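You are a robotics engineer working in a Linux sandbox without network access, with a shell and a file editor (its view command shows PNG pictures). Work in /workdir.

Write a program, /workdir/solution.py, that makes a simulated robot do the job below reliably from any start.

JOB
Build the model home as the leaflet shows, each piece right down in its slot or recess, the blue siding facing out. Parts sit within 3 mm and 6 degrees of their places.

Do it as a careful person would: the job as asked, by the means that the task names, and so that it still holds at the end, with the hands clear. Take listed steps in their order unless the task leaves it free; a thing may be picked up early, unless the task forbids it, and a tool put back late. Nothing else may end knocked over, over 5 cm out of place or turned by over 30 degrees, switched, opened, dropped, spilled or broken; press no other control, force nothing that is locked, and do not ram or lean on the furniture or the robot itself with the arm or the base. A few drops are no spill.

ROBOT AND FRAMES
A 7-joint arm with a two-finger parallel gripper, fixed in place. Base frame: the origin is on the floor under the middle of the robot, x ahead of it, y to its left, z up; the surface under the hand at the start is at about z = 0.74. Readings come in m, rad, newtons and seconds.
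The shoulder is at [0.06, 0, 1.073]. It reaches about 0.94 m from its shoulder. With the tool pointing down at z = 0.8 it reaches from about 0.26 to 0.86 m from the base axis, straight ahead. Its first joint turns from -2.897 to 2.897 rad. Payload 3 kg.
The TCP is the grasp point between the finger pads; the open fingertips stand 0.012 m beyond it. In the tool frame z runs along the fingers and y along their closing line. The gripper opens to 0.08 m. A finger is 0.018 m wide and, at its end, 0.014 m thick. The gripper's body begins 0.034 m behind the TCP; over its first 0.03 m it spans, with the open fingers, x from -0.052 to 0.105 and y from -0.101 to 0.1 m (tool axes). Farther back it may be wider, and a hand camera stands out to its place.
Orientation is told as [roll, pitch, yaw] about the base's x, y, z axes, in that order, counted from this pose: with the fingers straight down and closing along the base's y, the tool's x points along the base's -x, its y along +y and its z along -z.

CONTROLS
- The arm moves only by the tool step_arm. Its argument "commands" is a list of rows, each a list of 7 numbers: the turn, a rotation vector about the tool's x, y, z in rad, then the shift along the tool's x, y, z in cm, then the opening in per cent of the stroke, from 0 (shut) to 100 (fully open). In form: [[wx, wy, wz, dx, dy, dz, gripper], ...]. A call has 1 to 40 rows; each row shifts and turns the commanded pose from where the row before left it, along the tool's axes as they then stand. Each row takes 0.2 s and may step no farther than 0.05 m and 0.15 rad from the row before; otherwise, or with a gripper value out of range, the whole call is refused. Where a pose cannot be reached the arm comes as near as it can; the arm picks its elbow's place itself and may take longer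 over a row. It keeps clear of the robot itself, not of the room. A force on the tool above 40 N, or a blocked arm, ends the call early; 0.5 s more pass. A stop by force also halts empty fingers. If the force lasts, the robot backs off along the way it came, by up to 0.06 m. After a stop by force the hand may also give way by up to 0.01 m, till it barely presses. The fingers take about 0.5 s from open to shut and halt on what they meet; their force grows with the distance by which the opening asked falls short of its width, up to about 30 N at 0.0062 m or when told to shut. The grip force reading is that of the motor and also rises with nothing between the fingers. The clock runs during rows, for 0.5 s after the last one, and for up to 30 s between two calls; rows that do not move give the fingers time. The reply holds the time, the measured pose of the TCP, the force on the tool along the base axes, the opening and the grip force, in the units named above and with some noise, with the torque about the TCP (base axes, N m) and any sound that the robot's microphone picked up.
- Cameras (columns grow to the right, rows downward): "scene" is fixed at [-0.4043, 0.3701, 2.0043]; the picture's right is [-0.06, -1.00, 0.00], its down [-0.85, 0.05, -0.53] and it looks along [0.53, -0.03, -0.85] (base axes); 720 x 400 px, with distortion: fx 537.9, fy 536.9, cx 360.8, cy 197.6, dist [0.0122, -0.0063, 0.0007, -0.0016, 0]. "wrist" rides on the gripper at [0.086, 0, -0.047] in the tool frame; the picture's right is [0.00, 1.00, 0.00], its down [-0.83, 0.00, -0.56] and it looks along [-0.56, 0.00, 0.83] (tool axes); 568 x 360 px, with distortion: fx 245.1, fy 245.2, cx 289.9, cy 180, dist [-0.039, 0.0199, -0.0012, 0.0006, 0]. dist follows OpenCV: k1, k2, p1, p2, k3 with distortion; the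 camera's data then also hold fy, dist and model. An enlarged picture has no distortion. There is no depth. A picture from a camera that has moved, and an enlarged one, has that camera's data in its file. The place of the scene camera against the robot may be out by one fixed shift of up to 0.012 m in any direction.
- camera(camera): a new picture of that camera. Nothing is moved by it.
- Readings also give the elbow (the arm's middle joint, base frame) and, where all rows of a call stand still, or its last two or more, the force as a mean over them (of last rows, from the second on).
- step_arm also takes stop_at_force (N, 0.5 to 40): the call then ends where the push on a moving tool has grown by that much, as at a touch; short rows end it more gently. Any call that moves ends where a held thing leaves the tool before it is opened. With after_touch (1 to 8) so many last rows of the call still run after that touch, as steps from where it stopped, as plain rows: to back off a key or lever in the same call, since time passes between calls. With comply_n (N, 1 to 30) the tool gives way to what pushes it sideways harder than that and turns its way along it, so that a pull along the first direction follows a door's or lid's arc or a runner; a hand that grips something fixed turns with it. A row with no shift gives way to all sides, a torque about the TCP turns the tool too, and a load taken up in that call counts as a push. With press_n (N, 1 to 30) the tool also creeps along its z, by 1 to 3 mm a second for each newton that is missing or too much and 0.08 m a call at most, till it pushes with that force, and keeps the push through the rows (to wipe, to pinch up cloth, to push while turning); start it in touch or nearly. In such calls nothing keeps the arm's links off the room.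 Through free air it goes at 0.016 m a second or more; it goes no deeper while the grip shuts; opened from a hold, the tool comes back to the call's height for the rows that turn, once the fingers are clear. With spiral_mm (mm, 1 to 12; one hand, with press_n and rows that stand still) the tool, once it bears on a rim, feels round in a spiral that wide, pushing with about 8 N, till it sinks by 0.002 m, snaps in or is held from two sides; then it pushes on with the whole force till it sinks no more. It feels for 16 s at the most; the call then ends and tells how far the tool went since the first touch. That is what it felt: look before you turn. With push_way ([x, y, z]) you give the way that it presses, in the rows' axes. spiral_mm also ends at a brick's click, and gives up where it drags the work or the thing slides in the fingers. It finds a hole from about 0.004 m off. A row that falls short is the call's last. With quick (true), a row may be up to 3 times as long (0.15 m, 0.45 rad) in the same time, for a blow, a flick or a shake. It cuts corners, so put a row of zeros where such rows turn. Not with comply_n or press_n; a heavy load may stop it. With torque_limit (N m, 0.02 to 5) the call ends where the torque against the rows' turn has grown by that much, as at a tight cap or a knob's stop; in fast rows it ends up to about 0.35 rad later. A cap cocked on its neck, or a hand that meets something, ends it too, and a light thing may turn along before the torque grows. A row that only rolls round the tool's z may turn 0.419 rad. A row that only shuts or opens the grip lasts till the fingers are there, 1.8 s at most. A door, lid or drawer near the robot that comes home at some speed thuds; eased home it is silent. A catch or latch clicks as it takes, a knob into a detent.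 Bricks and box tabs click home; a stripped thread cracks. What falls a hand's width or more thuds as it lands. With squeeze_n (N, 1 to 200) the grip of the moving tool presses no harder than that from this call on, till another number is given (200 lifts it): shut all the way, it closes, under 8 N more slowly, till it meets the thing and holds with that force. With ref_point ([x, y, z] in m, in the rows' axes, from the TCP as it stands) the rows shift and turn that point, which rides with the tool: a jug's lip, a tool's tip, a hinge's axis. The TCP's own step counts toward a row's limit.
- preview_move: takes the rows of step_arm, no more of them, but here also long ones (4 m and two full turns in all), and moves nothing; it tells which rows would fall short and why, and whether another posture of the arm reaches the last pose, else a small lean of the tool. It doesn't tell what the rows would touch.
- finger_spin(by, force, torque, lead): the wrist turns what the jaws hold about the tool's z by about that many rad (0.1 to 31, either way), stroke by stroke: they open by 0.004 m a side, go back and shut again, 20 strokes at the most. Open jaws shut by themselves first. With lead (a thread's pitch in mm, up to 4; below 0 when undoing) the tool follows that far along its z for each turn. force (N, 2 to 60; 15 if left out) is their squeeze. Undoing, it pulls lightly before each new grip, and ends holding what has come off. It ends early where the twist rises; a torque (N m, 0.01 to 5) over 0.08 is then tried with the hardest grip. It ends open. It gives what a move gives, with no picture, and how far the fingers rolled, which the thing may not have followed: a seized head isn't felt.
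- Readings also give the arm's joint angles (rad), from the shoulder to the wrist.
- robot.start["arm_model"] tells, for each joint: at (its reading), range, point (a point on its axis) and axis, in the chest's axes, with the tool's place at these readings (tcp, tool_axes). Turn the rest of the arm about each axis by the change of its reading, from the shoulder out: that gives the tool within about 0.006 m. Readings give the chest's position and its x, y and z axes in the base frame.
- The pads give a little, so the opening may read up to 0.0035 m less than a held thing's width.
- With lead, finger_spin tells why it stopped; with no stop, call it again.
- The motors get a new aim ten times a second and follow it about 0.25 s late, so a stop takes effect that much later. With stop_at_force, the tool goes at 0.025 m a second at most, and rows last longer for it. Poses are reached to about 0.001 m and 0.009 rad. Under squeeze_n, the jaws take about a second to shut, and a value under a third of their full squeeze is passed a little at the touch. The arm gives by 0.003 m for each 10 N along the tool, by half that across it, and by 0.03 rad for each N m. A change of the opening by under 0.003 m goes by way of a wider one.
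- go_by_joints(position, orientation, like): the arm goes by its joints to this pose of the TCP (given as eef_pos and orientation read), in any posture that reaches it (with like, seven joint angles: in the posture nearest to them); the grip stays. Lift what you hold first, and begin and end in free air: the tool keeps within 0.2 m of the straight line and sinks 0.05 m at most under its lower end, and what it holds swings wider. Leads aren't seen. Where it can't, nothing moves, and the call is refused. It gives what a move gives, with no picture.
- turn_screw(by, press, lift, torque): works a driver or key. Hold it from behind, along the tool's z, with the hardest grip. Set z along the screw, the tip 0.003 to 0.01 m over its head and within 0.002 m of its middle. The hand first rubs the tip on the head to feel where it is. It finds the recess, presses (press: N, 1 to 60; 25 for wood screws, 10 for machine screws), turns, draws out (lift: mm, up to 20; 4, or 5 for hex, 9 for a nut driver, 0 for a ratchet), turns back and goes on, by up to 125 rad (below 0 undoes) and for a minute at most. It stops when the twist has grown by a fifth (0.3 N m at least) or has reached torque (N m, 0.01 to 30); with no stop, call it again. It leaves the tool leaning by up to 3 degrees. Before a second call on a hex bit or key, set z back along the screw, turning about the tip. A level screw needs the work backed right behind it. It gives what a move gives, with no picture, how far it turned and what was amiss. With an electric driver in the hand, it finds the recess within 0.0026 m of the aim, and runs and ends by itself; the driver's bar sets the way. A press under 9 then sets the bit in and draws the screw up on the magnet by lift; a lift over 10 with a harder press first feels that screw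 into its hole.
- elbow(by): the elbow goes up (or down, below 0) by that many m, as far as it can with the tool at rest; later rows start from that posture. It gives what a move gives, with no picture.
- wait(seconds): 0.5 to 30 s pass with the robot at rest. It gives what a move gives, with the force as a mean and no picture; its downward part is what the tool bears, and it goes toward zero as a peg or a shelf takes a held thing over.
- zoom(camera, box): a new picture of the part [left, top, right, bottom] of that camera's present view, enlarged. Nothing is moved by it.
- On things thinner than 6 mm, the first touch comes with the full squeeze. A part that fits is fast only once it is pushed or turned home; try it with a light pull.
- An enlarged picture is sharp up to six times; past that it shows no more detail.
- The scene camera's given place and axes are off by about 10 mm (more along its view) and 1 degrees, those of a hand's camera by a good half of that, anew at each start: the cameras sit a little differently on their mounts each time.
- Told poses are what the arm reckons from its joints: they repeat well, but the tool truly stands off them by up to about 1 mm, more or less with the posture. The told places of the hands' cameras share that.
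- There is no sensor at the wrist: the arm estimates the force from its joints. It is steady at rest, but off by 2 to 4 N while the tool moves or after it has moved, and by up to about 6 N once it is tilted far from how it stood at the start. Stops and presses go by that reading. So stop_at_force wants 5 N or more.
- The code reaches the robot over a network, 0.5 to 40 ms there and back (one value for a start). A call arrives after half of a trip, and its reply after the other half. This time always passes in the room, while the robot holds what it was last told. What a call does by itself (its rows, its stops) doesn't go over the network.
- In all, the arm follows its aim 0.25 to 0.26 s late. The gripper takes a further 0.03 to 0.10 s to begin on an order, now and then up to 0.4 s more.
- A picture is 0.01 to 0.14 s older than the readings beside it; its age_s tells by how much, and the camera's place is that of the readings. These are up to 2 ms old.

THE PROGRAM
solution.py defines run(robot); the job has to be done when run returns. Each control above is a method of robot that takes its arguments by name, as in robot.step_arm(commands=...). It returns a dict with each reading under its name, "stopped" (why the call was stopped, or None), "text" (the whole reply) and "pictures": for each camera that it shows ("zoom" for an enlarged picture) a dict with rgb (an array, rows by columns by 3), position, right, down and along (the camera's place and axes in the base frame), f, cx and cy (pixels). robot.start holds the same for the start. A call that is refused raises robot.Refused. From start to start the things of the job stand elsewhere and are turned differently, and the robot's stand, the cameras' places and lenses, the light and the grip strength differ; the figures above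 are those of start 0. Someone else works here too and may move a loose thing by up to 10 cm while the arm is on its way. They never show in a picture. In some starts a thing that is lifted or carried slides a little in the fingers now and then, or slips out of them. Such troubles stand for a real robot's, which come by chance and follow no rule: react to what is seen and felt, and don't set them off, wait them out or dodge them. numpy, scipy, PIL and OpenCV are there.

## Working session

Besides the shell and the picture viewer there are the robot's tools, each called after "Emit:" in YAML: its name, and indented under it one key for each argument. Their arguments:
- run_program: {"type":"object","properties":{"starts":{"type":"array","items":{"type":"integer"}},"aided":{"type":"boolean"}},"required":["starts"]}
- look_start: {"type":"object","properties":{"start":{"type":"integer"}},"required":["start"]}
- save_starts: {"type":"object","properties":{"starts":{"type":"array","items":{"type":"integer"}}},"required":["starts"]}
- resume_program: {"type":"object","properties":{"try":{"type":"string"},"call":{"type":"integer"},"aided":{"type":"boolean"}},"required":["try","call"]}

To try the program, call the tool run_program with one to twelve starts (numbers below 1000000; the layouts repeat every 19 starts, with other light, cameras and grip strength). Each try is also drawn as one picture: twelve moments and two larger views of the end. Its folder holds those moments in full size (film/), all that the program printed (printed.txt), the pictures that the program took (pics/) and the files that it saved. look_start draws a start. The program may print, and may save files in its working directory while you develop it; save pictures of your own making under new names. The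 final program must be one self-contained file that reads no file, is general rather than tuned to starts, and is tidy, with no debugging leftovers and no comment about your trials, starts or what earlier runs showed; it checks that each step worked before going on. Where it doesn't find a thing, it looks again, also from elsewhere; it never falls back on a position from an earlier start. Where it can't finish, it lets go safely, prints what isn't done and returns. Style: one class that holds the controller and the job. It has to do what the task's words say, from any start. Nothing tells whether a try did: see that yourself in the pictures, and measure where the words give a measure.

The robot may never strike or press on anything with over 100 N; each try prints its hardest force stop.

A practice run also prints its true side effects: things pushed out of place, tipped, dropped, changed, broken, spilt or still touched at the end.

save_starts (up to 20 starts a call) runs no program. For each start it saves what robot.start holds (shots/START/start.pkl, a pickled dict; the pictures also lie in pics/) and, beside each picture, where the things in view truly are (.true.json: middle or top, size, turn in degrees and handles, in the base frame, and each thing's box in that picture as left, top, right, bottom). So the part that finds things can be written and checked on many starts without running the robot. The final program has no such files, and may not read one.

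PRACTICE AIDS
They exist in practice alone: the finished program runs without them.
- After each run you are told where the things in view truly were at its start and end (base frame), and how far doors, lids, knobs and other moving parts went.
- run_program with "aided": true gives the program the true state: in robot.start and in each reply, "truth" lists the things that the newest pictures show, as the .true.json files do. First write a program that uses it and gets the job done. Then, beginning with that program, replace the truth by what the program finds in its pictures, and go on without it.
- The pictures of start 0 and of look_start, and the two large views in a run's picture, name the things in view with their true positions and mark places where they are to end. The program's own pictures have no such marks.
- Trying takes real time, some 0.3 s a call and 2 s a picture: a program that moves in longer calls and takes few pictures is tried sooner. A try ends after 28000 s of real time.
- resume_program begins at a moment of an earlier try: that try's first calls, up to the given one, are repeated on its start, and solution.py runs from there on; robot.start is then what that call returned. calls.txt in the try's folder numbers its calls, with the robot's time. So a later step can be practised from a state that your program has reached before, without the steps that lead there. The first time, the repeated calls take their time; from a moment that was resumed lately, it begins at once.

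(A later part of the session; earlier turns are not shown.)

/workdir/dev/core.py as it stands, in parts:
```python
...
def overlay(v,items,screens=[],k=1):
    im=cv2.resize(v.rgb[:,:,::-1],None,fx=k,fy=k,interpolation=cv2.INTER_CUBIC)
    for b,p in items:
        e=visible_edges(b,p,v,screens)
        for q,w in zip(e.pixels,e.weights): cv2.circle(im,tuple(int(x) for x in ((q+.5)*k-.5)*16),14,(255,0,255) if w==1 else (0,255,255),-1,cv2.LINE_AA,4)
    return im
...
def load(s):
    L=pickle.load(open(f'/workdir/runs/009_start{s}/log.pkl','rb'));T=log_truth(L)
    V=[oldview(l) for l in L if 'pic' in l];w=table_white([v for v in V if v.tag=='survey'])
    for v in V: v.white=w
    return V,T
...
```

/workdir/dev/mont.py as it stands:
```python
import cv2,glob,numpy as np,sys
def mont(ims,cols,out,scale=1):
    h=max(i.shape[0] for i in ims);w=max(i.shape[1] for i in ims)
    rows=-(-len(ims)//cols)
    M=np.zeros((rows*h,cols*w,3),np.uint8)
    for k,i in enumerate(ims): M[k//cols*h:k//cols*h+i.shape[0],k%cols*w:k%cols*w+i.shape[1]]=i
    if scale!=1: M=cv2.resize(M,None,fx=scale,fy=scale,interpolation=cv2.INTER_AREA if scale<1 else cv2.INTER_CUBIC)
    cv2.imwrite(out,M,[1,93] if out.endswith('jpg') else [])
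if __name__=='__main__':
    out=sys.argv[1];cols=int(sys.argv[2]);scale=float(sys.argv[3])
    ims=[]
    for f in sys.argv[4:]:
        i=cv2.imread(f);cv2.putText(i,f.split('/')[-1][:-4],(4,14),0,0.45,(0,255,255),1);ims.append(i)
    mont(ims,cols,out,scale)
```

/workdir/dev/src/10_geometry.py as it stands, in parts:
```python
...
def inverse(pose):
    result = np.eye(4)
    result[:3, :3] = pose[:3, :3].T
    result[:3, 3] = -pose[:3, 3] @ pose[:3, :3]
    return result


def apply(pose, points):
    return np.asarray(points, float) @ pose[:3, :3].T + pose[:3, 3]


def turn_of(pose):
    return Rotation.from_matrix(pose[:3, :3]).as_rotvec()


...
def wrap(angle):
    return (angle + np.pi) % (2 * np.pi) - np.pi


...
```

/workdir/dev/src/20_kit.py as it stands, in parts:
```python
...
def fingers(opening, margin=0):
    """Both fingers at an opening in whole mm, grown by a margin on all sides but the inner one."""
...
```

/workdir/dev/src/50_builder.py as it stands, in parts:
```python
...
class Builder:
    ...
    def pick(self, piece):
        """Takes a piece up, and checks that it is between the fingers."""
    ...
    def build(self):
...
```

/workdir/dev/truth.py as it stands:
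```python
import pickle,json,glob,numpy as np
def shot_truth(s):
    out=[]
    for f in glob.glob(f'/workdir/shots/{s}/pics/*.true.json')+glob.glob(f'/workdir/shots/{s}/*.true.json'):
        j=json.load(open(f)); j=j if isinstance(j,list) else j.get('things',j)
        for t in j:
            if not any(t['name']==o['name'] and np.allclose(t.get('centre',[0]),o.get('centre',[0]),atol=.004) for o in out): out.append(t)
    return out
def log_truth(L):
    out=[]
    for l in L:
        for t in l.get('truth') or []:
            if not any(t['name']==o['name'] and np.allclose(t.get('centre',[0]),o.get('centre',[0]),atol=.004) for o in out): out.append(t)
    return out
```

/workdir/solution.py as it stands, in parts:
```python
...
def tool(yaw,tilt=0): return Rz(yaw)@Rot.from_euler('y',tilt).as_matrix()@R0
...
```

```bash
cd /workdir; export OMP_NUM_THREADS=1; cat > dev/hooks.py <<'E'


# ======== development hooks ========
import pickle, time, traceback
np.set_printoptions(suppress=True, linewidth=200, precision=1)
class Spy:
    def __init__(s, robot, out):
        s.robot, s.out, s.start, s.Refused, s.n, s.truth, s.t = robot, out, robot.start, robot.Refused, 0, None, 0
    def __getattr__(s, name):
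        def call(**k):
            s.n += 1
            try: r = getattr(s.robot, name)(**k)
            except s.Refused as e:
                s.out.write(f'   #{s.n} {name} REFUSED {e}\n'); raise
            s.truth = r.get('truth', s.truth); s.t = r.get('time', s.t)
            if r.get('stopped') or 'sound' in r.get('text', '') or k.get('spiral_mm') or k.get('press_n'):
                extra = [l for l in r['text'].split('\n') if l.split(':')[0] not in ('time','eef_pos','orientation','torque','finger_force','joint angles','elbow','chest position','chest axes','truth') and 'joints allow' not in l]
                s.out.write(f'   #{s.n} {name} {extra}\n')
            return r
        return call
class Dev(Builder):
    def note(s, kind, piece, pose, views, info):
        spy = s.robot; name = 'model ' + (piece.name if piece else 'plot'); body = piece.body if piece else PLOT
        line = f'#{spy.n} t{spy.t:.0f} {kind} {name[6:]} {info}'
        mid = apply(pose, body.middle)
        if views and spy.truth:
            T = [t for t in spy.truth if t['name'] == name]
            if T:
                t = min(T, key=lambda t: np.linalg.norm(1000 * np.array(t['centre']) - mid))
                line += f" vs truth {mid - 1000 * np.array(t['centre'])} yaw {np.degrees(wrap(np.arctan2(pose[1,0],pose[0,0]) - np.radians(t['yaw']))):.1f} tilt {t['tilt']}"
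        if kind == 'held':
            d = inverse(views[0].tool) @ pose
            line += f' slid {apply(d, body.middle) - apply(s.grip, body.middle)} {1e3 * turn_of(d @ inverse(s.grip))}'
        if kind == 'plot': line += f' moved {(pose - s.plot)[:3, 3]} {1e3 * turn_of(pose @ inverse(s.plot))}'
        if piece and not views and kind != 'grasp':
            d = inverse(s.plot) @ pose
            line += f' off {(d - piece.home)[:3, 3]} {1e3 * turn_of(d @ inverse(piece.home))}'
        spy.out.write(line + '\n'); spy.out.flush()
        s.log.append(dict(n=spy.n, kind=kind, name=name[6:], pose=pose, info=info, truth=spy.truth if views else None, plot=s.plot, rack=s.rack, grip=s.grip,
            held=s.held and s.held.name, things=[(p.name, s.plot @ p.home if p.placed else p.pose, p is piece) for p in s.pieces if p is not s.held], views=[v.id for v in views]))
    def photograph(s, box):
        v = super().photograph(box); v.id = len(s.views); v.n = s.robot.n; v.truth = s.robot.truth; s.views.append(v); return v
def run(robot):
    out = open('notes.txt', 'w'); spy = Spy(robot, out); b = Dev(spy); b.log, b.views = [], []; t0 = time.time()
    import builtins
    def say(*a): out.write(f'#{spy.n} >>> ' + ' '.join(map(str, a)) + '\n'); builtins.print(*a)
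    globals()['print'] = say
    try: b.build()
    except Exception: say(traceback.format_exc()[-900:])
    finally:
        out.write(f'real {time.time() - t0:.0f}s sim {spy.t:.0f}s calls {spy.n} pics {len(b.views)} mount {b.mount[:3, 3]} {1e3 * turn_of(b.mount)} bias {b.bias} leaflet {b.leaflet and (b.leaflet[1][:2, 3], b.leaflet[0].low[0].round(), b.leaflet[0].high[0].round())}\n'); out.close()
        keep = lambda v: dict({k: x for k, x in vars(v).items() if k not in ('rgb', 'image', 'maps', 'screens')}, png=cv2.imencode('.jpg', v.rgb[..., ::-1], [1, 97, cv2.IMWRITE_JPEG_SAMPLING_FACTOR, cv2.IMWRITE_JPEG_SAMPLING_FACTOR_444])[1])
        pickle.dump(dict(log=b.log, views=[keep(v) for v in b.views], mount=b.mount, told_mount=b.told_mount, bias=b.bias, plot=b.plot), open('log.pkl', 'wb'))
E
cat > dev/mk.sh <<'E'
cd /workdir; cat dev/src/[0-8]*.py > solution.py
if [ "$1" != final ]; then cat dev/hooks.py >> solution.py; fi
python3 -m py_compile solution.py && wc -l solution.py; rm -rf __pycache__
E
cat >> dev/core.py <<'E'
def loadrun(d):
    d=glob.glob(f'/workdir/runs/{d}*')[0];L=pickle.load(open(d+'/log.pkl','rb'));V=[]
    for v in L['views']:
        v=Record(**v);v.rgb=np.ascontiguousarray(cv2.imdecode(v.png,1)[...,::-1]);v.maps={};v.image=np.log(np.float32(v.rgb)+25)
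        v.screens=[(fingers(round(v.width),3),v.tool),(PALM_ALONE,v.tool)];V.append(v)
    return L,V
def screens_of(e,V,own=False):
    s=[(PLOT,e['plot'])]*(e['kind']!='plot')+[(RACK,e['rack'])]+[(SHAPES[n],p) for n,p,me in e['things'] if p is not None and not me]
    if e['held'] and e['kind']=='plot': s.append((SHAPES[e['held']],V[e['views'][0]].tool@e['grip']))
    return s
def shownotes(d,pick,out='/workdir/dev/a.jpg',cols=4,k=.8):
    L,V=loadrun(d);ims=[]
    for e in L['log']:
        if e['views'] and pick(e):
            for i in e['views']:
                im=overlay(V[i],[(SHAPES.get(e['name'],PLOT),e['pose'])],screens_of(e,V));cv2.putText(im,f"#{V[i].n} {e['kind']} {e['name']}",(4,16),0,.55,(0,255,255),2);ims.append(im)
    if out: mont(ims,cols,out,k)
    return ims
E
sh dev/mk.sh
```

```text
1265 solution.py
```

Emit:
run_program:
  starts: [38,42,46]
  aided: true

```text
start 38: the program ran to its end; ended at 38 s after 35 calls; force stops 0; side effects: none; picture: runs/010_start38/film.png
truly, at the start (base frame, m): model plot middle [0.399, 0.366, 0.754], turned 143.0 degrees; model door wall middle [0.2, 0.527, 0.78], turned 44.0 degrees; model window wall middle [0.171, 0.557, 0.78], turned 44.0 degrees; model end wall middle [0.059, 0.566, 0.78], turned 44.0 degrees; model end wall middle [0.167, 0.67, 0.78], turned 44.0 degrees; model partition middle [0.088, 0.536, 0.78], turned 44.0 degrees; model partition middle [0.197, 0.64, 0.78], turned 44.0 degrees; model kitchen counter middle [0.534, 0.021, 0.756], turned 136.0 degrees; model sofa middle [0.728, 0.085, 0.752], turned 101.0 degrees; model bathtub middle [0.385, 0.14, 0.749], turned -25.0 degrees; model bed middle [0.558, 0.123, 0.753], turned 102.0 degrees; model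 porch middle [0.614, 0.188, 0.758], turned 54.0 degrees; model steps middle [0.628, -0.111, 0.748], turned 169.0 degrees; model tree middle [0.201, 0.25, 0.769], turned 25.0 degrees; model tree middle [0.466, 0.126, 0.769], turned 95.0 degrees; model roof middle [0.771, 0.251, 0.763], turned -97.0 degrees
truly, at the end (base frame, m): model plot middle [0.399, 0.366, 0.754], turned 143.0 degrees; model door wall middle [0.2, 0.527, 0.78], turned 44.0 degrees; model window wall middle [0.171, 0.557, 0.78], turned 44.0 degrees; model end wall middle [0.059, 0.566, 0.78], turned 44.0 degrees; model end wall middle [0.167, 0.67, 0.78], turned 44.0 degrees; model partition middle [0.088, 0.536, 0.78], turned 44.0 degrees; model partition middle [0.197, 0.64, 0.78], turned 44.0 degrees; model kitchen counter middle [0.534, 0.021, 0.756], turned 136.0 degrees; model sofa middle [0.728, 0.085, 0.752], turned 101.0 degrees; model bed middle [0.558, 0.123, 0.753], turned 102.0 degrees; model porch middle [0.614, 0.188, 0.758], turned 54.0 degrees; model steps middle [0.628, -0.111, 0.748], turned 169.0 degrees; model tree middle [0.201, 0.25, 0.769], turned 25.0 degrees; model tree middle [0.466, 0.126, 0.769], turned 95.0 degrees; model roof middle [0.771, 0.251, 0.763], turned -97.0 degrees; model leaflet middle [0.546, 0.581, 0.873], turned -42.0 degrees
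Traceback (most recent call last):
  File "solution.py", line 1260, in run
    try: b.build()
         ~~~~~~~^^
  File "solution.py", line 1193, in build
    self.find_plot([self.place_camera(view) for view in views])
    ~~~~~~~~~~~~~~^^^^^^^^^^^^^^^^^^^^^^^^^^^^^^^^^^^^^^^^^^^^^
  File "solution.py", line 948, in find_plot
    raise Setback('the plot was not found')
<run_path>.Setback: the plot was not found

start 42: the program ran to its end; ended at 665 s after 496 calls; force stops 0; side effects: mh tree1 is still touched; picture: runs/010_start42/film.png
truly, at the start (base frame, m): model plot middle [0.395, 0.424, 0.754], turned 145.0 degrees; model door wall middle [0.181, 0.529, 0.78], turned 40.0 degrees; model window wall middle [0.155, 0.561, 0.78], turned 40.0 degrees; model end wall middle [0.043, 0.578, 0.78], turned 40.0 degrees; model end wall middle [0.159, 0.673, 0.78], turned 40.0 degrees; model partition middle [0.07, 0.545, 0.78], turned 40.0 degrees; model partition middle [0.185, 0.641, 0.78], turned 40.0 degrees; model kitchen counter middle [0.516, 0.196, 0.756], turned 61.0 degrees; model sofa middle [0.542, 0.092, 0.752], turned 149.0 degrees; model bathtub middle [0.606, -0.049, 0.749], turned -85.0 degrees; model bed middle [0.462, 0.129, 0.753], turned 92.0 degrees; model porch middle [0.625, 0.079, 0.758], turned -134.0 degrees; model steps middle [0.568, 0.16, 0.748], turned -109.0 degrees; model tree middle [0.295, 0.268, 0.769], turned -29.0 degrees; model tree middle [0.594, 0.013, 0.769], turned -74.0 degrees; model roof middle [0.677, 0.208, 0.763], turned -42.0 degrees
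truly, at the end (base frame, m): model plot middle [0.392, 0.42, 0.754], turned 147.0 degrees; model door wall middle [0.41, 0.447, 0.791], turned 147.0 degrees; model window wall middle [0.347, 0.351, 0.791], turned -33.0 degrees; model end wall middle [0.493, 0.325, 0.791], turned 57.0 degrees; model kitchen counter middle [0.432, 0.316, 0.78], turned 147.0 degrees; model sofa middle [0.377, 0.357, 0.776], turned 147.0 degrees; model porch middle [0.461, 0.443, 0.768], turned 147.0 degrees; model steps middle [0.474, 0.464, 0.758], turned 147.0 degrees; model tree middle [0.539, 0.411, 0.78], turned -25.0 degrees; model roof middle [0.317, 0.44, 0.841], turned -33.0 degrees; model leaflet middle [0.621, 0.579, 0.873], turned -38.0 degrees; wall holder middle [0.141, 0.577, 0.748], turned -50.0 degrees
kitchen counter: the fingers missed it
tree: the plot is not where it was

start 46: the program ran to its end; ended at 100 s after 63 calls; force stops 0; side effects: none; picture: runs/010_start46/film.png
truly, at the start (base frame, m): model plot middle [0.333, 0.351, 0.754], turned 133.0 degrees; model door wall middle [0.215, 0.546, 0.78], turned 51.0 degrees; model window wall middle [0.182, 0.573, 0.78], turned 51.0 degrees; model end wall middle [0.07, 0.567, 0.78], turned 51.0 degrees; model end wall middle [0.164, 0.684, 0.78], turned 51.0 degrees; model partition middle [0.102, 0.541, 0.78], turned 51.0 degrees; model partition middle [0.196, 0.657, 0.78], turned 51.0 degrees; model kitchen counter middle [0.419, 0.074, 0.756], turned -13.0 degrees; model sofa middle [0.586, 0.172, 0.752], turned 139.0 degrees; model bathtub middle [0.238, 0.25, 0.749], turned 151.0 degrees; model bed middle [0.502, 0.159, 0.753], turned -74.0 degrees; model porch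 middle [0.563, -0.076, 0.758], turned -39.0 degrees; model steps middle [0.602, 0.32, 0.748], turned 38.0 degrees; model tree middle [0.638, 0.027, 0.769], turned -138.0 degrees; model tree middle [0.564, 0.009, 0.769], turned -31.0 degrees; model roof middle [0.683, 0.248, 0.763], turned 60.0 degrees
truly, at the end (base frame, m): model plot middle [0.333, 0.351, 0.754], turned 133.0 degrees; model door wall middle [0.215, 0.546, 0.78], turned 51.0 degrees; model window wall middle [0.182, 0.573, 0.78], turned 51.0 degrees; model partition middle [0.102, 0.541, 0.78], turned 51.0 degrees; model kitchen counter middle [0.419, 0.074, 0.756], turned -13.0 degrees; model sofa middle [0.303, 0.294, 0.776], turned 133.0 degrees; model bathtub middle [0.238, 0.25, 0.749], turned 151.0 degrees; model bed middle [0.502, 0.159, 0.753], turned -74.0 degrees; model porch middle [0.563, -0.076, 0.758], turned -39.0 degrees; model steps middle [0.602, 0.32, 0.748], turned 38.0 degrees; model tree middle [0.638, 0.027, 0.769], turned -138.0 degrees; model tree middle [0.564, 0.009, 0.769], turned -31.0 degrees; model roof middle [0.683, 0.248, 0.763], turned 60.0 degrees; wall holder middle [0.166, 0.586, 0.748], turned -39.0 degrees; model leaflet middle [0.538, 0.629, 0.873], turned -50.0 degrees
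Traceback (most recent call last):
  File "solution.py", line 1260, in run
    try: b.build()
         ~~~~~~~^^
  File "solution.py", line 1199, in build
    self.locate(piece)
    ~~~~~~~~~~~^^^^^^^
  File "solution.py", line 1021, in locate
    if self.examine(piece):
       ~~~~~~~~~~~~^^^^^^^
  File "solution.py", line 1004, in examine
    pose = fit(body, pose, views, screens, ON_TABLE, reaches=(1.5, 1.2, 0.9, 0.9))
  File "solution.py", line 590, in fit
    points, pins, misses, weights = map(np.concatenate, zip(*(edge_terms(body, now, v, screens, reach) for v in views)))
    ^^^^^^^^^^^^^^^^^^^^^^^^^^^^^
ValueError: not enough values to unpack (expected 4, got 0)
```

```bash
cd /workdir; ls; ls runs | tail -20; wc -l dev/src/*.py dev/hooks.py dev/core.py; cat dev/mk.sh
```

```text
dev
pics
runs
shots
solution.py
start0
004_start8
005_start12
006_start12
007_start8
008_start8
009_start19
009_start20
009_start22
009_start24
009_start25
009_start27
009_start28
009_start32
009_start33
009_start34
009_start35
009_start37
010_start38
010_start42
010_start46
  219 dev/src/10_geometry.py
  111 dev/src/20_kit.py
  342 dev/src/30_vision.py
   62 dev/src/40_arm.py
  478 dev/src/50_builder.py
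   53 dev/hooks.py
   47 dev/core.py
 1312 total
cd /workdir; cat dev/src/[0-8]*.py > solution.py
if [ "$1" != final ]; then cat dev/hooks.py >> solution.py; fi
python3 -m py_compile solution.py && wc -l solution.py; rm -rf __pycache__
```

```bash
cd /workdir; cat dev/src/10_geometry.py dev/src/20_kit.py
```

```text
"""Builds the model home with a seven-joint arm and its wrist camera.

Every piece is described as a few convex solids. The same solids are matched against the pictures,
hide what lies behind them and keep the hand clear. Lengths are in mm, angles in rad, and a pose
is a 4 x 4 matrix in the robot's base frame.
"""
import functools
import itertools
from types import SimpleNamespace as Record

import cv2
import numpy as np
from scipy.ndimage import gaussian_filter1d
from scipy.optimize import least_squares
from scipy.spatial.transform import Rotation

TABLE = 740.0
SHOULDER = np.array([60.0, 0.0, 1073.0])
UP = np.array([0.0, 0.0, 1.0])


# ---------------------------------------------------------------- poses

def twist(shift=(0, 0, 0), turn=(0, 0, 0)):
    """The pose with this origin, turned by this rotation vector."""
    pose = np.eye(4)
    pose[:3, :3] = cv2.Rodrigues(np.array(turn, float))[0]
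    pose[:3, 3] = shift
    return pose


def at(x=0.0, y=0.0, z=0.0, yaw=0.0):
    return twist((x, y, z), (0, 0, yaw))


def inverse(pose):
    result = np.eye(4)
    result[:3, :3] = pose[:3, :3].T
    result[:3, 3] = -pose[:3, 3] @ pose[:3, :3]
    return result


def apply(pose, points):
    return np.asarray(points, float) @ pose[:3, :3].T + pose[:3, 3]


def turn_of(pose):
    return Rotation.from_matrix(pose[:3, :3]).as_rotvec()


def nudged(pose, frame, step):
    """The pose after a shift and a turn (six numbers) along and about the axes of a frame."""
    return frame @ twist(step[:3], step[3:]) @ inverse(frame) @ pose


def unit(vectors):
    return vectors / (np.linalg.norm(vectors, axis=-1, keepdims=True) + 1e-12)


def wrap(angle):
    return (angle + np.pi) % (2 * np.pi) - np.pi


def heading(point):
    return np.arctan2(point[1] - SHOULDER[1], point[0] - SHOULDER[0])


def polar(radius, angle, z):
    return np.array([SHOULDER[0] + radius * np.cos(angle), radius * np.sin(angle), z])


def hand_pose(point, yaw, tilt=0.0):
    """Fingers down, the camera looking along the yaw; a positive tilt raises its view."""
    return at(*point, yaw) @ twist(turn=(0, np.pi - tilt, 0))


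def lattice(reach, step, axes=2):
    """Evenly spaced shifts around zero, within the reach along the first few axes."""
    ticks = step * np.arange(-round(reach / step), round(reach / step) + 1)
    return np.array(list(itertools.product(*[ticks] * axes, *[[0.0]] * (3 - axes))))


# ---------------------------------------------------------------- solids and shapes

def loft(first, second, colour):
    """The convex solid between two rings of corners."""
    first, second = np.array(first, float), np.array(second, float)
    count = len(first)
    middle = (first.mean(0) + second.mean(0)) / 2
    faces, edges = [first, second], []
    for i in range(count):
        j = (i + 1) % count
        faces.append(np.array([first[i], first[j], second[j], second[i]]))
        edges += [(first[i], first[j], 0, 2 + i), (second[i], second[j], 1, 2 + i),
                  (first[j], second[j], 2 + i, 2 + j)]
    normals = unit(np.array([np.cross(f[1] - f[0], f[2] - f[0]) for f in faces]))
    normals *= np.sign([n @ (f[0] - middle) for n, f in zip(normals, faces)])[:, None]
    planes = np.array([[*n, -n @ f[0]] for n, f in zip(normals, faces)])
    return Record(faces=faces, edges=edges, planes=planes, colour=colour)


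def oblong(x0, x1, y0, y1, z):
    return [(x0, y0, z), (x1, y0, z), (x1, y1, z), (x0, y1, z)]


def box(x0, x1, y0, y1, z0, z1, colour=None):
    return loft(oblong(x0, x1, y0, y1, z0), oblong(x0, x1, y0, y1, z1), colour)


def cone(r0, z0, r1, z1, colour=None):
    ring = [(np.cos(a), np.sin(a)) for a in np.arange(16) * np.pi / 8]
    return loft([(r0 * c, r0 * s, z0) for c, s in ring], [(r1 * c, r1 * s, z1) for c, s in ring], colour)


def patch(x, y, length, width, z, colour):
    """A flat mark on a level face, such as the mouth of a slot."""
    return box(x - length / 2, x + length / 2, y - width / 2, y + width / 2, z, z + 0.02, colour)


def gaps(planes, points):
    """For each point and solid, how far the point lies outside it (below zero: inside)."""
    return (planes[..., :3] @ points.T + planes[..., 3:]).max(1).T


def spread(count):
    return ((np.arange(count) + 0.5) / count)[:, None]


def face_points(face, step):
    if len(face) != 4:
        return (face + face.mean(0)) / 2
    a, b, c, d = face
    u, v = (spread(max(1, round(np.linalg.norm(corner - a) / step))) for corner in (b, d))
    return ((a + (b - a) * u)[None] * (1 - v[:, None]) + (d + (c - d) * u)[None] * v[:, None]).reshape(-1, 3)


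def shape(solids, step):
    """Joins solids and samples what can be seen of them: points on edges and on faces."""
    most = max(len(s.planes) for s in solids)
    planes = np.array([np.resize(s.planes, (most, 4)) for s in solids])
    colours = np.array([list(COLOURS).index(s.colour) if s.colour else -1 for s in solids])

    def inside(points):
        gap = gaps(planes, points)
        return np.where(gap.min(1) < 0, gap.argmin(1), -1)

    edges, skin = [], []
    for solid, colour in zip(solids, colours):
        for start, end, i, j in solid.edges:
            points = start + (end - start) * spread(max(1, round(np.linalg.norm(end - start) / step)))
            way, a, b = unit(end - start), solid.planes[i, :3], solid.planes[j, :3]
            keep, kind = np.zeros(len(points), bool), np.zeros(len(points))
            for one, other in ((a, b), (b, a)):
                inward = unit((one @ other) * one - other)
                bare = inside(points + 0.3 * inward + 0.1 * one) < 0
                level, above = (inside(points - 0.3 * inward + lift * one) for lift in (-0.1, 0.1))
                beside = np.where(above >= 0, above, level)
                differs = (beside >= 0) & (colours[beside] != colour)
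                keep |= bare & (differs | (above >= 0) | (level < 0))
                kind = np.maximum(kind, bare * np.where(differs, 2, beside >= 0))
            edges += [[*p, *way, *a, *b, k, colour] for p, k in zip(points[keep], kind[keep])]
        for face, plane in zip(solid.faces, solid.planes):
            points = face_points(face, 1.6 * step)
            skin += [[*p, *plane[:3], colour] for p in points[inside(points + 0.01 * plane[:3]) < 0]]
    edges, skin = np.array(edges), np.array(skin)
    edges = edges[np.sort(np.unique(np.round(edges[:, :3] + 0.07), axis=0, return_index=True)[1])]
    corners = np.concatenate([face for s in solids for face in s.faces[:2]])
    low, high = corners.min(0), corners.max(0)
    return Record(
        solids=solids, planes=planes, corners=corners, low=low, high=high, middle=(low + high) / 2,
        radius=np.linalg.norm(high - low) / 2, hull=np.concatenate([corners, edges[:, :3], skin[:, :3]]),
        edge=edges[:, :3], way=edges[:, 3:6], sides=edges[:, 6:12].reshape(-1, 2, 3),
        joint=edges[:, 12] == 1, border=edges[:, 12] == 2, edge_colour=edges[:, 13].astype(int),
        skin=skin[:, :3], normal=skin[:, 3:6], skin_colour=skin[:, 6].astype(int))


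def thinned(body, most):
    """The same shape with fewer points on it."""
    result = Record(**vars(body))
    for names in (('edge', 'way', 'sides', 'joint', 'border', 'edge_colour'), ('skin', 'normal', 'skin_colour')):
        stride = len(getattr(body, names[0])) // most + 1
        for name in names:
            setattr(result, name, getattr(body, name)[::stride])
    return result


def moved(solids, pose):
    return [loft(apply(pose, s.faces[0]), apply(pose, s.faces[1]), s.colour) for s in solids]


def hidden(body, pose, eye, points):
    """Which points the body hides from the eye."""
    back = inverse(pose)
    origin = apply(back, eye)
    rays = apply(back, points) - origin
    length = np.linalg.norm(rays, axis=1)
    toward = body.middle - origin
    along = np.clip(rays @ toward / length ** 2, 0, 1)
    result = np.linalg.norm(rays * along[:, None] - toward, axis=1) < body.radius
    if result.any():
        slope = body.planes[..., :3] @ rays[result].T + 1e-9
        crossing = -(body.planes[..., :3] @ origin + body.planes[..., 3])[..., None] / slope
        enter = np.where(slope < 0, crossing, 0).max(1)
        leave = np.where(slope > 0, crossing, np.inf).min(1)
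        result[result] = ((enter < leave) & (enter < 1 - 0.25 / length[result])).any(0)
    return result


def clearance(points, obstacles, limit=60.0):
    """How near the points come to any of the (shape, pose) pairs, up to a limit."""
    least = limit
    for body, pose in obstacles:
        local = apply(inverse(pose), points)
        local = local[((local > body.low - least) & (local < body.high + least)).all(1)]
        if len(local):
            least = min(least, gaps(body.planes, local).min())
    return least


# ---------------------------------------------------------------- the kit and the hand

# Log red / green, log blue / green and log brightness, all against the table, then their spreads.
COLOURS = dict(
    white=(0.055, -0.05, 0.22, 0.045, 0.045, 0.17), grey=(0.01, 0.01, -0.06, 0.05, 0.05, 0.3),
    cream=(0.1, -0.13, 0.0, 0.06, 0.08, 0.5), water=(-0.21, 0.1, -0.05, 0.08, 0.07, 0.35),
    slate=(-0.04, 0.08, -0.35, 0.035, 0.035, 0.22), blue=(-0.18, 0.13, -0.3, 0.09, 0.07, 0.45),
    teal=(-0.72, 0.05, -0.4, 0.16, 0.07, 0.45), green=(-0.38, -0.53, -0.6, 0.13, 0.11, 0.45),
    orange=(0.57, -0.49, -0.45, 0.11, 0.1, 0.45), wood=(0.3, -0.31, -0.4, 0.065, 0.075, 0.45),
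    floor=(0.17, -0.23, -0.05, 0.045, 0.055, 0.25), beech=(0.2, -0.2, -0.47, 0.07, 0.08, 0.3),
    brown=(0.17, -0.15, -0.8, 0.08, 0.11, 0.45), clay=(0.46, -0.16, -0.9, 0.13, 0.08, 0.35),
    worktop=(0.13, -0.12, -0.55, 0.08, 0.1, 0.45), dark=(0.14, -0.13, -1.3, 0.12, 0.13, 0.55))

FLOOR, LAWN = 28.0, 15.6
QUARTER = np.pi / 2


def wall(length, tab, outside):
    """A wall on its tab; the face toward -y has the given colour."""
    halves = ((-3, 0, outside), (0, 3, 'cream')) if outside != 'cream' else ((-3, 3, 'cream'),)
    return shape([box(-length / 2, length / 2, y0, y1, 10, 66, colour) for y0, y1, colour in halves]
                 + [box(-tab / 2, tab / 2, -3, 3, 0, 10)], 5 if length > 200 else 4)


SHAPES = {
    'sofa': shape([box(-23, 23, -10, 10, 0, 13.6, 'orange'), box(-23, 23, 4.1, 10, 13.6, 23.7, 'orange'),
                   box(-23, -18.3, -10, 4.1, 13.6, 18.8, 'orange'), box(18.3, 23, -10, 4.1, 13.6, 18.8, 'orange')], 2.5),
    'kitchen counter': shape([box(-33, 33, -8.2, 8.2, 0, 21.2, 'white'), box(-33, 33, -8.2, 8.2, 21.2, 24.1, 'worktop'),
                              box(-33, 33, 5.7, 8.2, 24.1, 32, 'worktop'), box(-9.2, 9.2, -8.2, 3.6, 24.1, 24.3, 'white')], 3),
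    'bed': shape([box(-16, 16, -23, 23, 0, 16.3, 'teal'), box(-16, 16, 20, 23, 16.3, 26.3, 'brown'),
                  box(2.5, 13.5, 11.2, 18.8, 16.3, 19.2, 'white'), box(-13.5, -2.5, 11.2, 18.8, 16.3, 19.2, 'white')], 2.5),
    'bathtub': shape([box(-10, -6.9, -19, 19, 0, 19.4, 'white'), box(6.9, 10, -19, 19, 0, 19.4, 'white'),
                      box(-6.9, 6.9, -19, -15.9, 0, 19.4, 'white'), box(-6.9, 6.9, 15.9, 19, 0, 19.4, 'white'),
                      box(-6.9, 6.9, -15.9, 15.9, 0, 11, 'water')], 2.2),
    'porch': shape([box(-32, 32, -14, 14, 0, 18.3, 'wood'), box(29, 32, -14, 14, 18.3, 36.1, 'white'),
                    box(-32, -29, -14, 14, 18.3, 36.1, 'white')], 3),
    'steps': shape([box(-14, 14, -8, 8, 0, 10.8, 'wood'), box(-14, 14, 0, 8, 10.8, 15.9, 'wood')], 2),
    'tree': shape([cone(10, 0, 10, 20, 'clay'), cone(3.5, 20, 10.7, 29.7, 'green'),
                   cone(10.7, 29.7, 8.1, 43.6, 'green'), cone(8.1, 43.6, 2, 58.2, 'green')], 2.5),
    'roof': shape([loft(*[[(x, -68, 6), (x, 68, 6), (x, 68, 9), (x, 0, 34), (x, -68, 9)] for x in (-69, 69)], 'slate'),
                   box(-50, 50, -6, 6, 31, 45, 'slate'), box(-58, 58, -53, 53, 0, 6)], 5),
    'partition': wall(107, 60, 'cream'),
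    'end wall': wall(107, 80, 'blue'),
    'window wall': wall(280, 220, 'blue'),
    'door wall': wall(280, 240, 'blue'),
}

PLOT = shape(
    [box(-158.2, 158.2, -95.4, 95.4, 0, LAWN, 'green'), box(-145, 145, -40, 90, LAWN, FLOOR, 'floor')]
    + [patch(*mouth, FLOOR, 'dark') for mouth in (
        (0, 82, 220.4, 6.3), (0, -32, 240.4, 6.3), (-137, 25, 6.3, 80.4), (137, 25, 6.3, 80.4),
        (13, 25, 6.3, 60.4), (75, 25, 6.3, 60.4))]
    + [patch(*mouth, FLOOR, 'grey') for mouth in (
        (-90, 66, 67, 17), (-22, 61, 47, 21), (44, 53, 21, 39), (106, 51, 33, 47))]
    + [patch(*mouth, LAWN, 'brown') for mouth in (
        (-45, -56.5, 65, 29), (-45, -82, 29, 17), (-125, -72, 21, 21), (75, -72, 21, 21))], 5)

RACK = shape([box(-145, 145, -85, 85, 0, 17, 'beech')], 8)
IN_RACK = [('door wall', at(0, -63, 6.5)), ('window wall', at(0, -21, 6.5)),
           ('partition', at(-75.3, 21, 6.5)), ('partition', at(75.3, 21, 6.5)),
           ('end wall', at(-75.3, 63, 6.5)), ('end wall', at(75.3, 63, 6.5))]
FULL_RACK = shape(RACK.solids + [s for name, pose in IN_RACK for s in moved(SHAPES[name].solids, pose)], 8)

# The leaflet's order: each piece with its place on the plot, and the way to keep it off its neighbours.
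BUILD = [
    ('sofa', at(-22, 61, FLOOR - 4.5), (0, 0)), ('kitchen counter', at(-90, 66, FLOOR - 4.5), (0, 0)),
    ('bed', at(106, 51, FLOOR - 4.5), (0, 0)), ('bathtub', at(44, 53, FLOOR - 4.5), (0, 0)),
    ('partition', at(13, 25, FLOOR - 10, QUARTER), (0, 0)), ('partition', at(75, 25, FLOOR - 10, QUARTER), (0, 0)),
    ('window wall', at(0, 82, FLOOR - 10, np.pi), (0, 4)),
    ('end wall', at(-137, 25, FLOOR - 10, -QUARTER), (0, -4)), ('end wall', at(137, 25, FLOOR - 10, QUARTER), (0, -4)),
    ('door wall', at(0, -32, FLOOR - 10), (0, -4)),
    ('roof', at(75, 25, FLOOR + 50), (0, 0)),
    ('porch', at(-45, -56.5, LAWN - 6), (0, 0)), ('steps', at(-45, -82, LAWN - 6), (0, 0)),
    ('tree', at(-125, -72, LAWN - 6), (0, 0)), ('tree', at(75, -72, LAWN - 6), (0, 0))]

# How many like turns about the vertical a piece has, and how deep it goes into its place.
LIKE_TURNS = {'bathtub': 2, 'porch': 2, 'roof': 2, 'partition': 2, 'tree': 12}
DEPTHS = {'sofa': 4.5, 'kitchen counter': 4.5, 'bed': 4.5, 'bathtub': 4.5, 'partition': 10, 'window wall': 10,
          'end wall': 10, 'door wall': 10, 'roof': 6, 'porch': 6, 'steps': 6, 'tree': 6}

# Ways to hold a piece: the hand's yaw on it, the width there, the fingertips' height, shifts along the pads.
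WALL_HOLDS = [(0, 6, 46, (0, -12, 12, -16, 16))]
HOLDS = {
    'sofa': [(0, 20, 7, (0,)), (QUARTER, 46, 7, (0,))], 'kitchen counter': [(0, 16.4, 10, (0,))],
    'bed': [(QUARTER, 32, 7, (0,)), (0, 46, 7, (0,))], 'bathtub': [(QUARTER, 20, 7, (0,)), (0, 38, 7, (0,))],
    'partition': WALL_HOLDS, 'window wall': WALL_HOLDS, 'end wall': WALL_HOLDS, 'door wall': WALL_HOLDS,
    'roof': [(0, 12, 35, (0, -15, 15))], 'porch': [(QUARTER, 64, tip, (0, -4)) for tip in (12, 20)],
    'steps': [(QUARTER, 28, 7.5, (0, -2, -4))],
    'tree': [(QUARTER + turn, 21.4, tip, (0,)) for turn in (0, -0.4, 0.4) for tip in (16, 23)]}

TABLE_TOP = (shape([box(-2000, 2000, -2000, 2000, -200, 0)], 2000), at(z=TABLE))
LEAFLET_WIDTH, LEAFLET_HEIGHT, LEAFLET_LEAN = 420, 265, 0.57

# In the tool frame: the palm, the motor box, the camera and the stalk that carries it.
PALM = shape([loft(oblong(-19, 19, -101, 101, -34), oblong(-32, 32, -101, 101, -100), None),
              box(-53, -19, -17, 17, -85, -37), box(68, 106, -17, 17, -75, -34), box(19, 68, -17, 17, -85, -50),
              cone(46, -100, 46, -150)], 5)
PALM_ALONE = shape(PALM.solids[:2], 50)


@functools.lru_cache(maxsize=None)
def fingers(opening, margin=0):
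    """Both fingers at an opening in whole mm, grown by a margin on all sides but the inner one."""
    solids = []
    for side in (-1, 1):
        tip, root = (oblong(-half - margin, half + margin, side * opening / 2, side * (opening / 2 + thick + margin), z)
                     for half, thick, z in ((9, 14, 12 + margin), (11, 27, -34)))
        solids.append(loft(tip, root, None))
    return shape(solids, 3)
```

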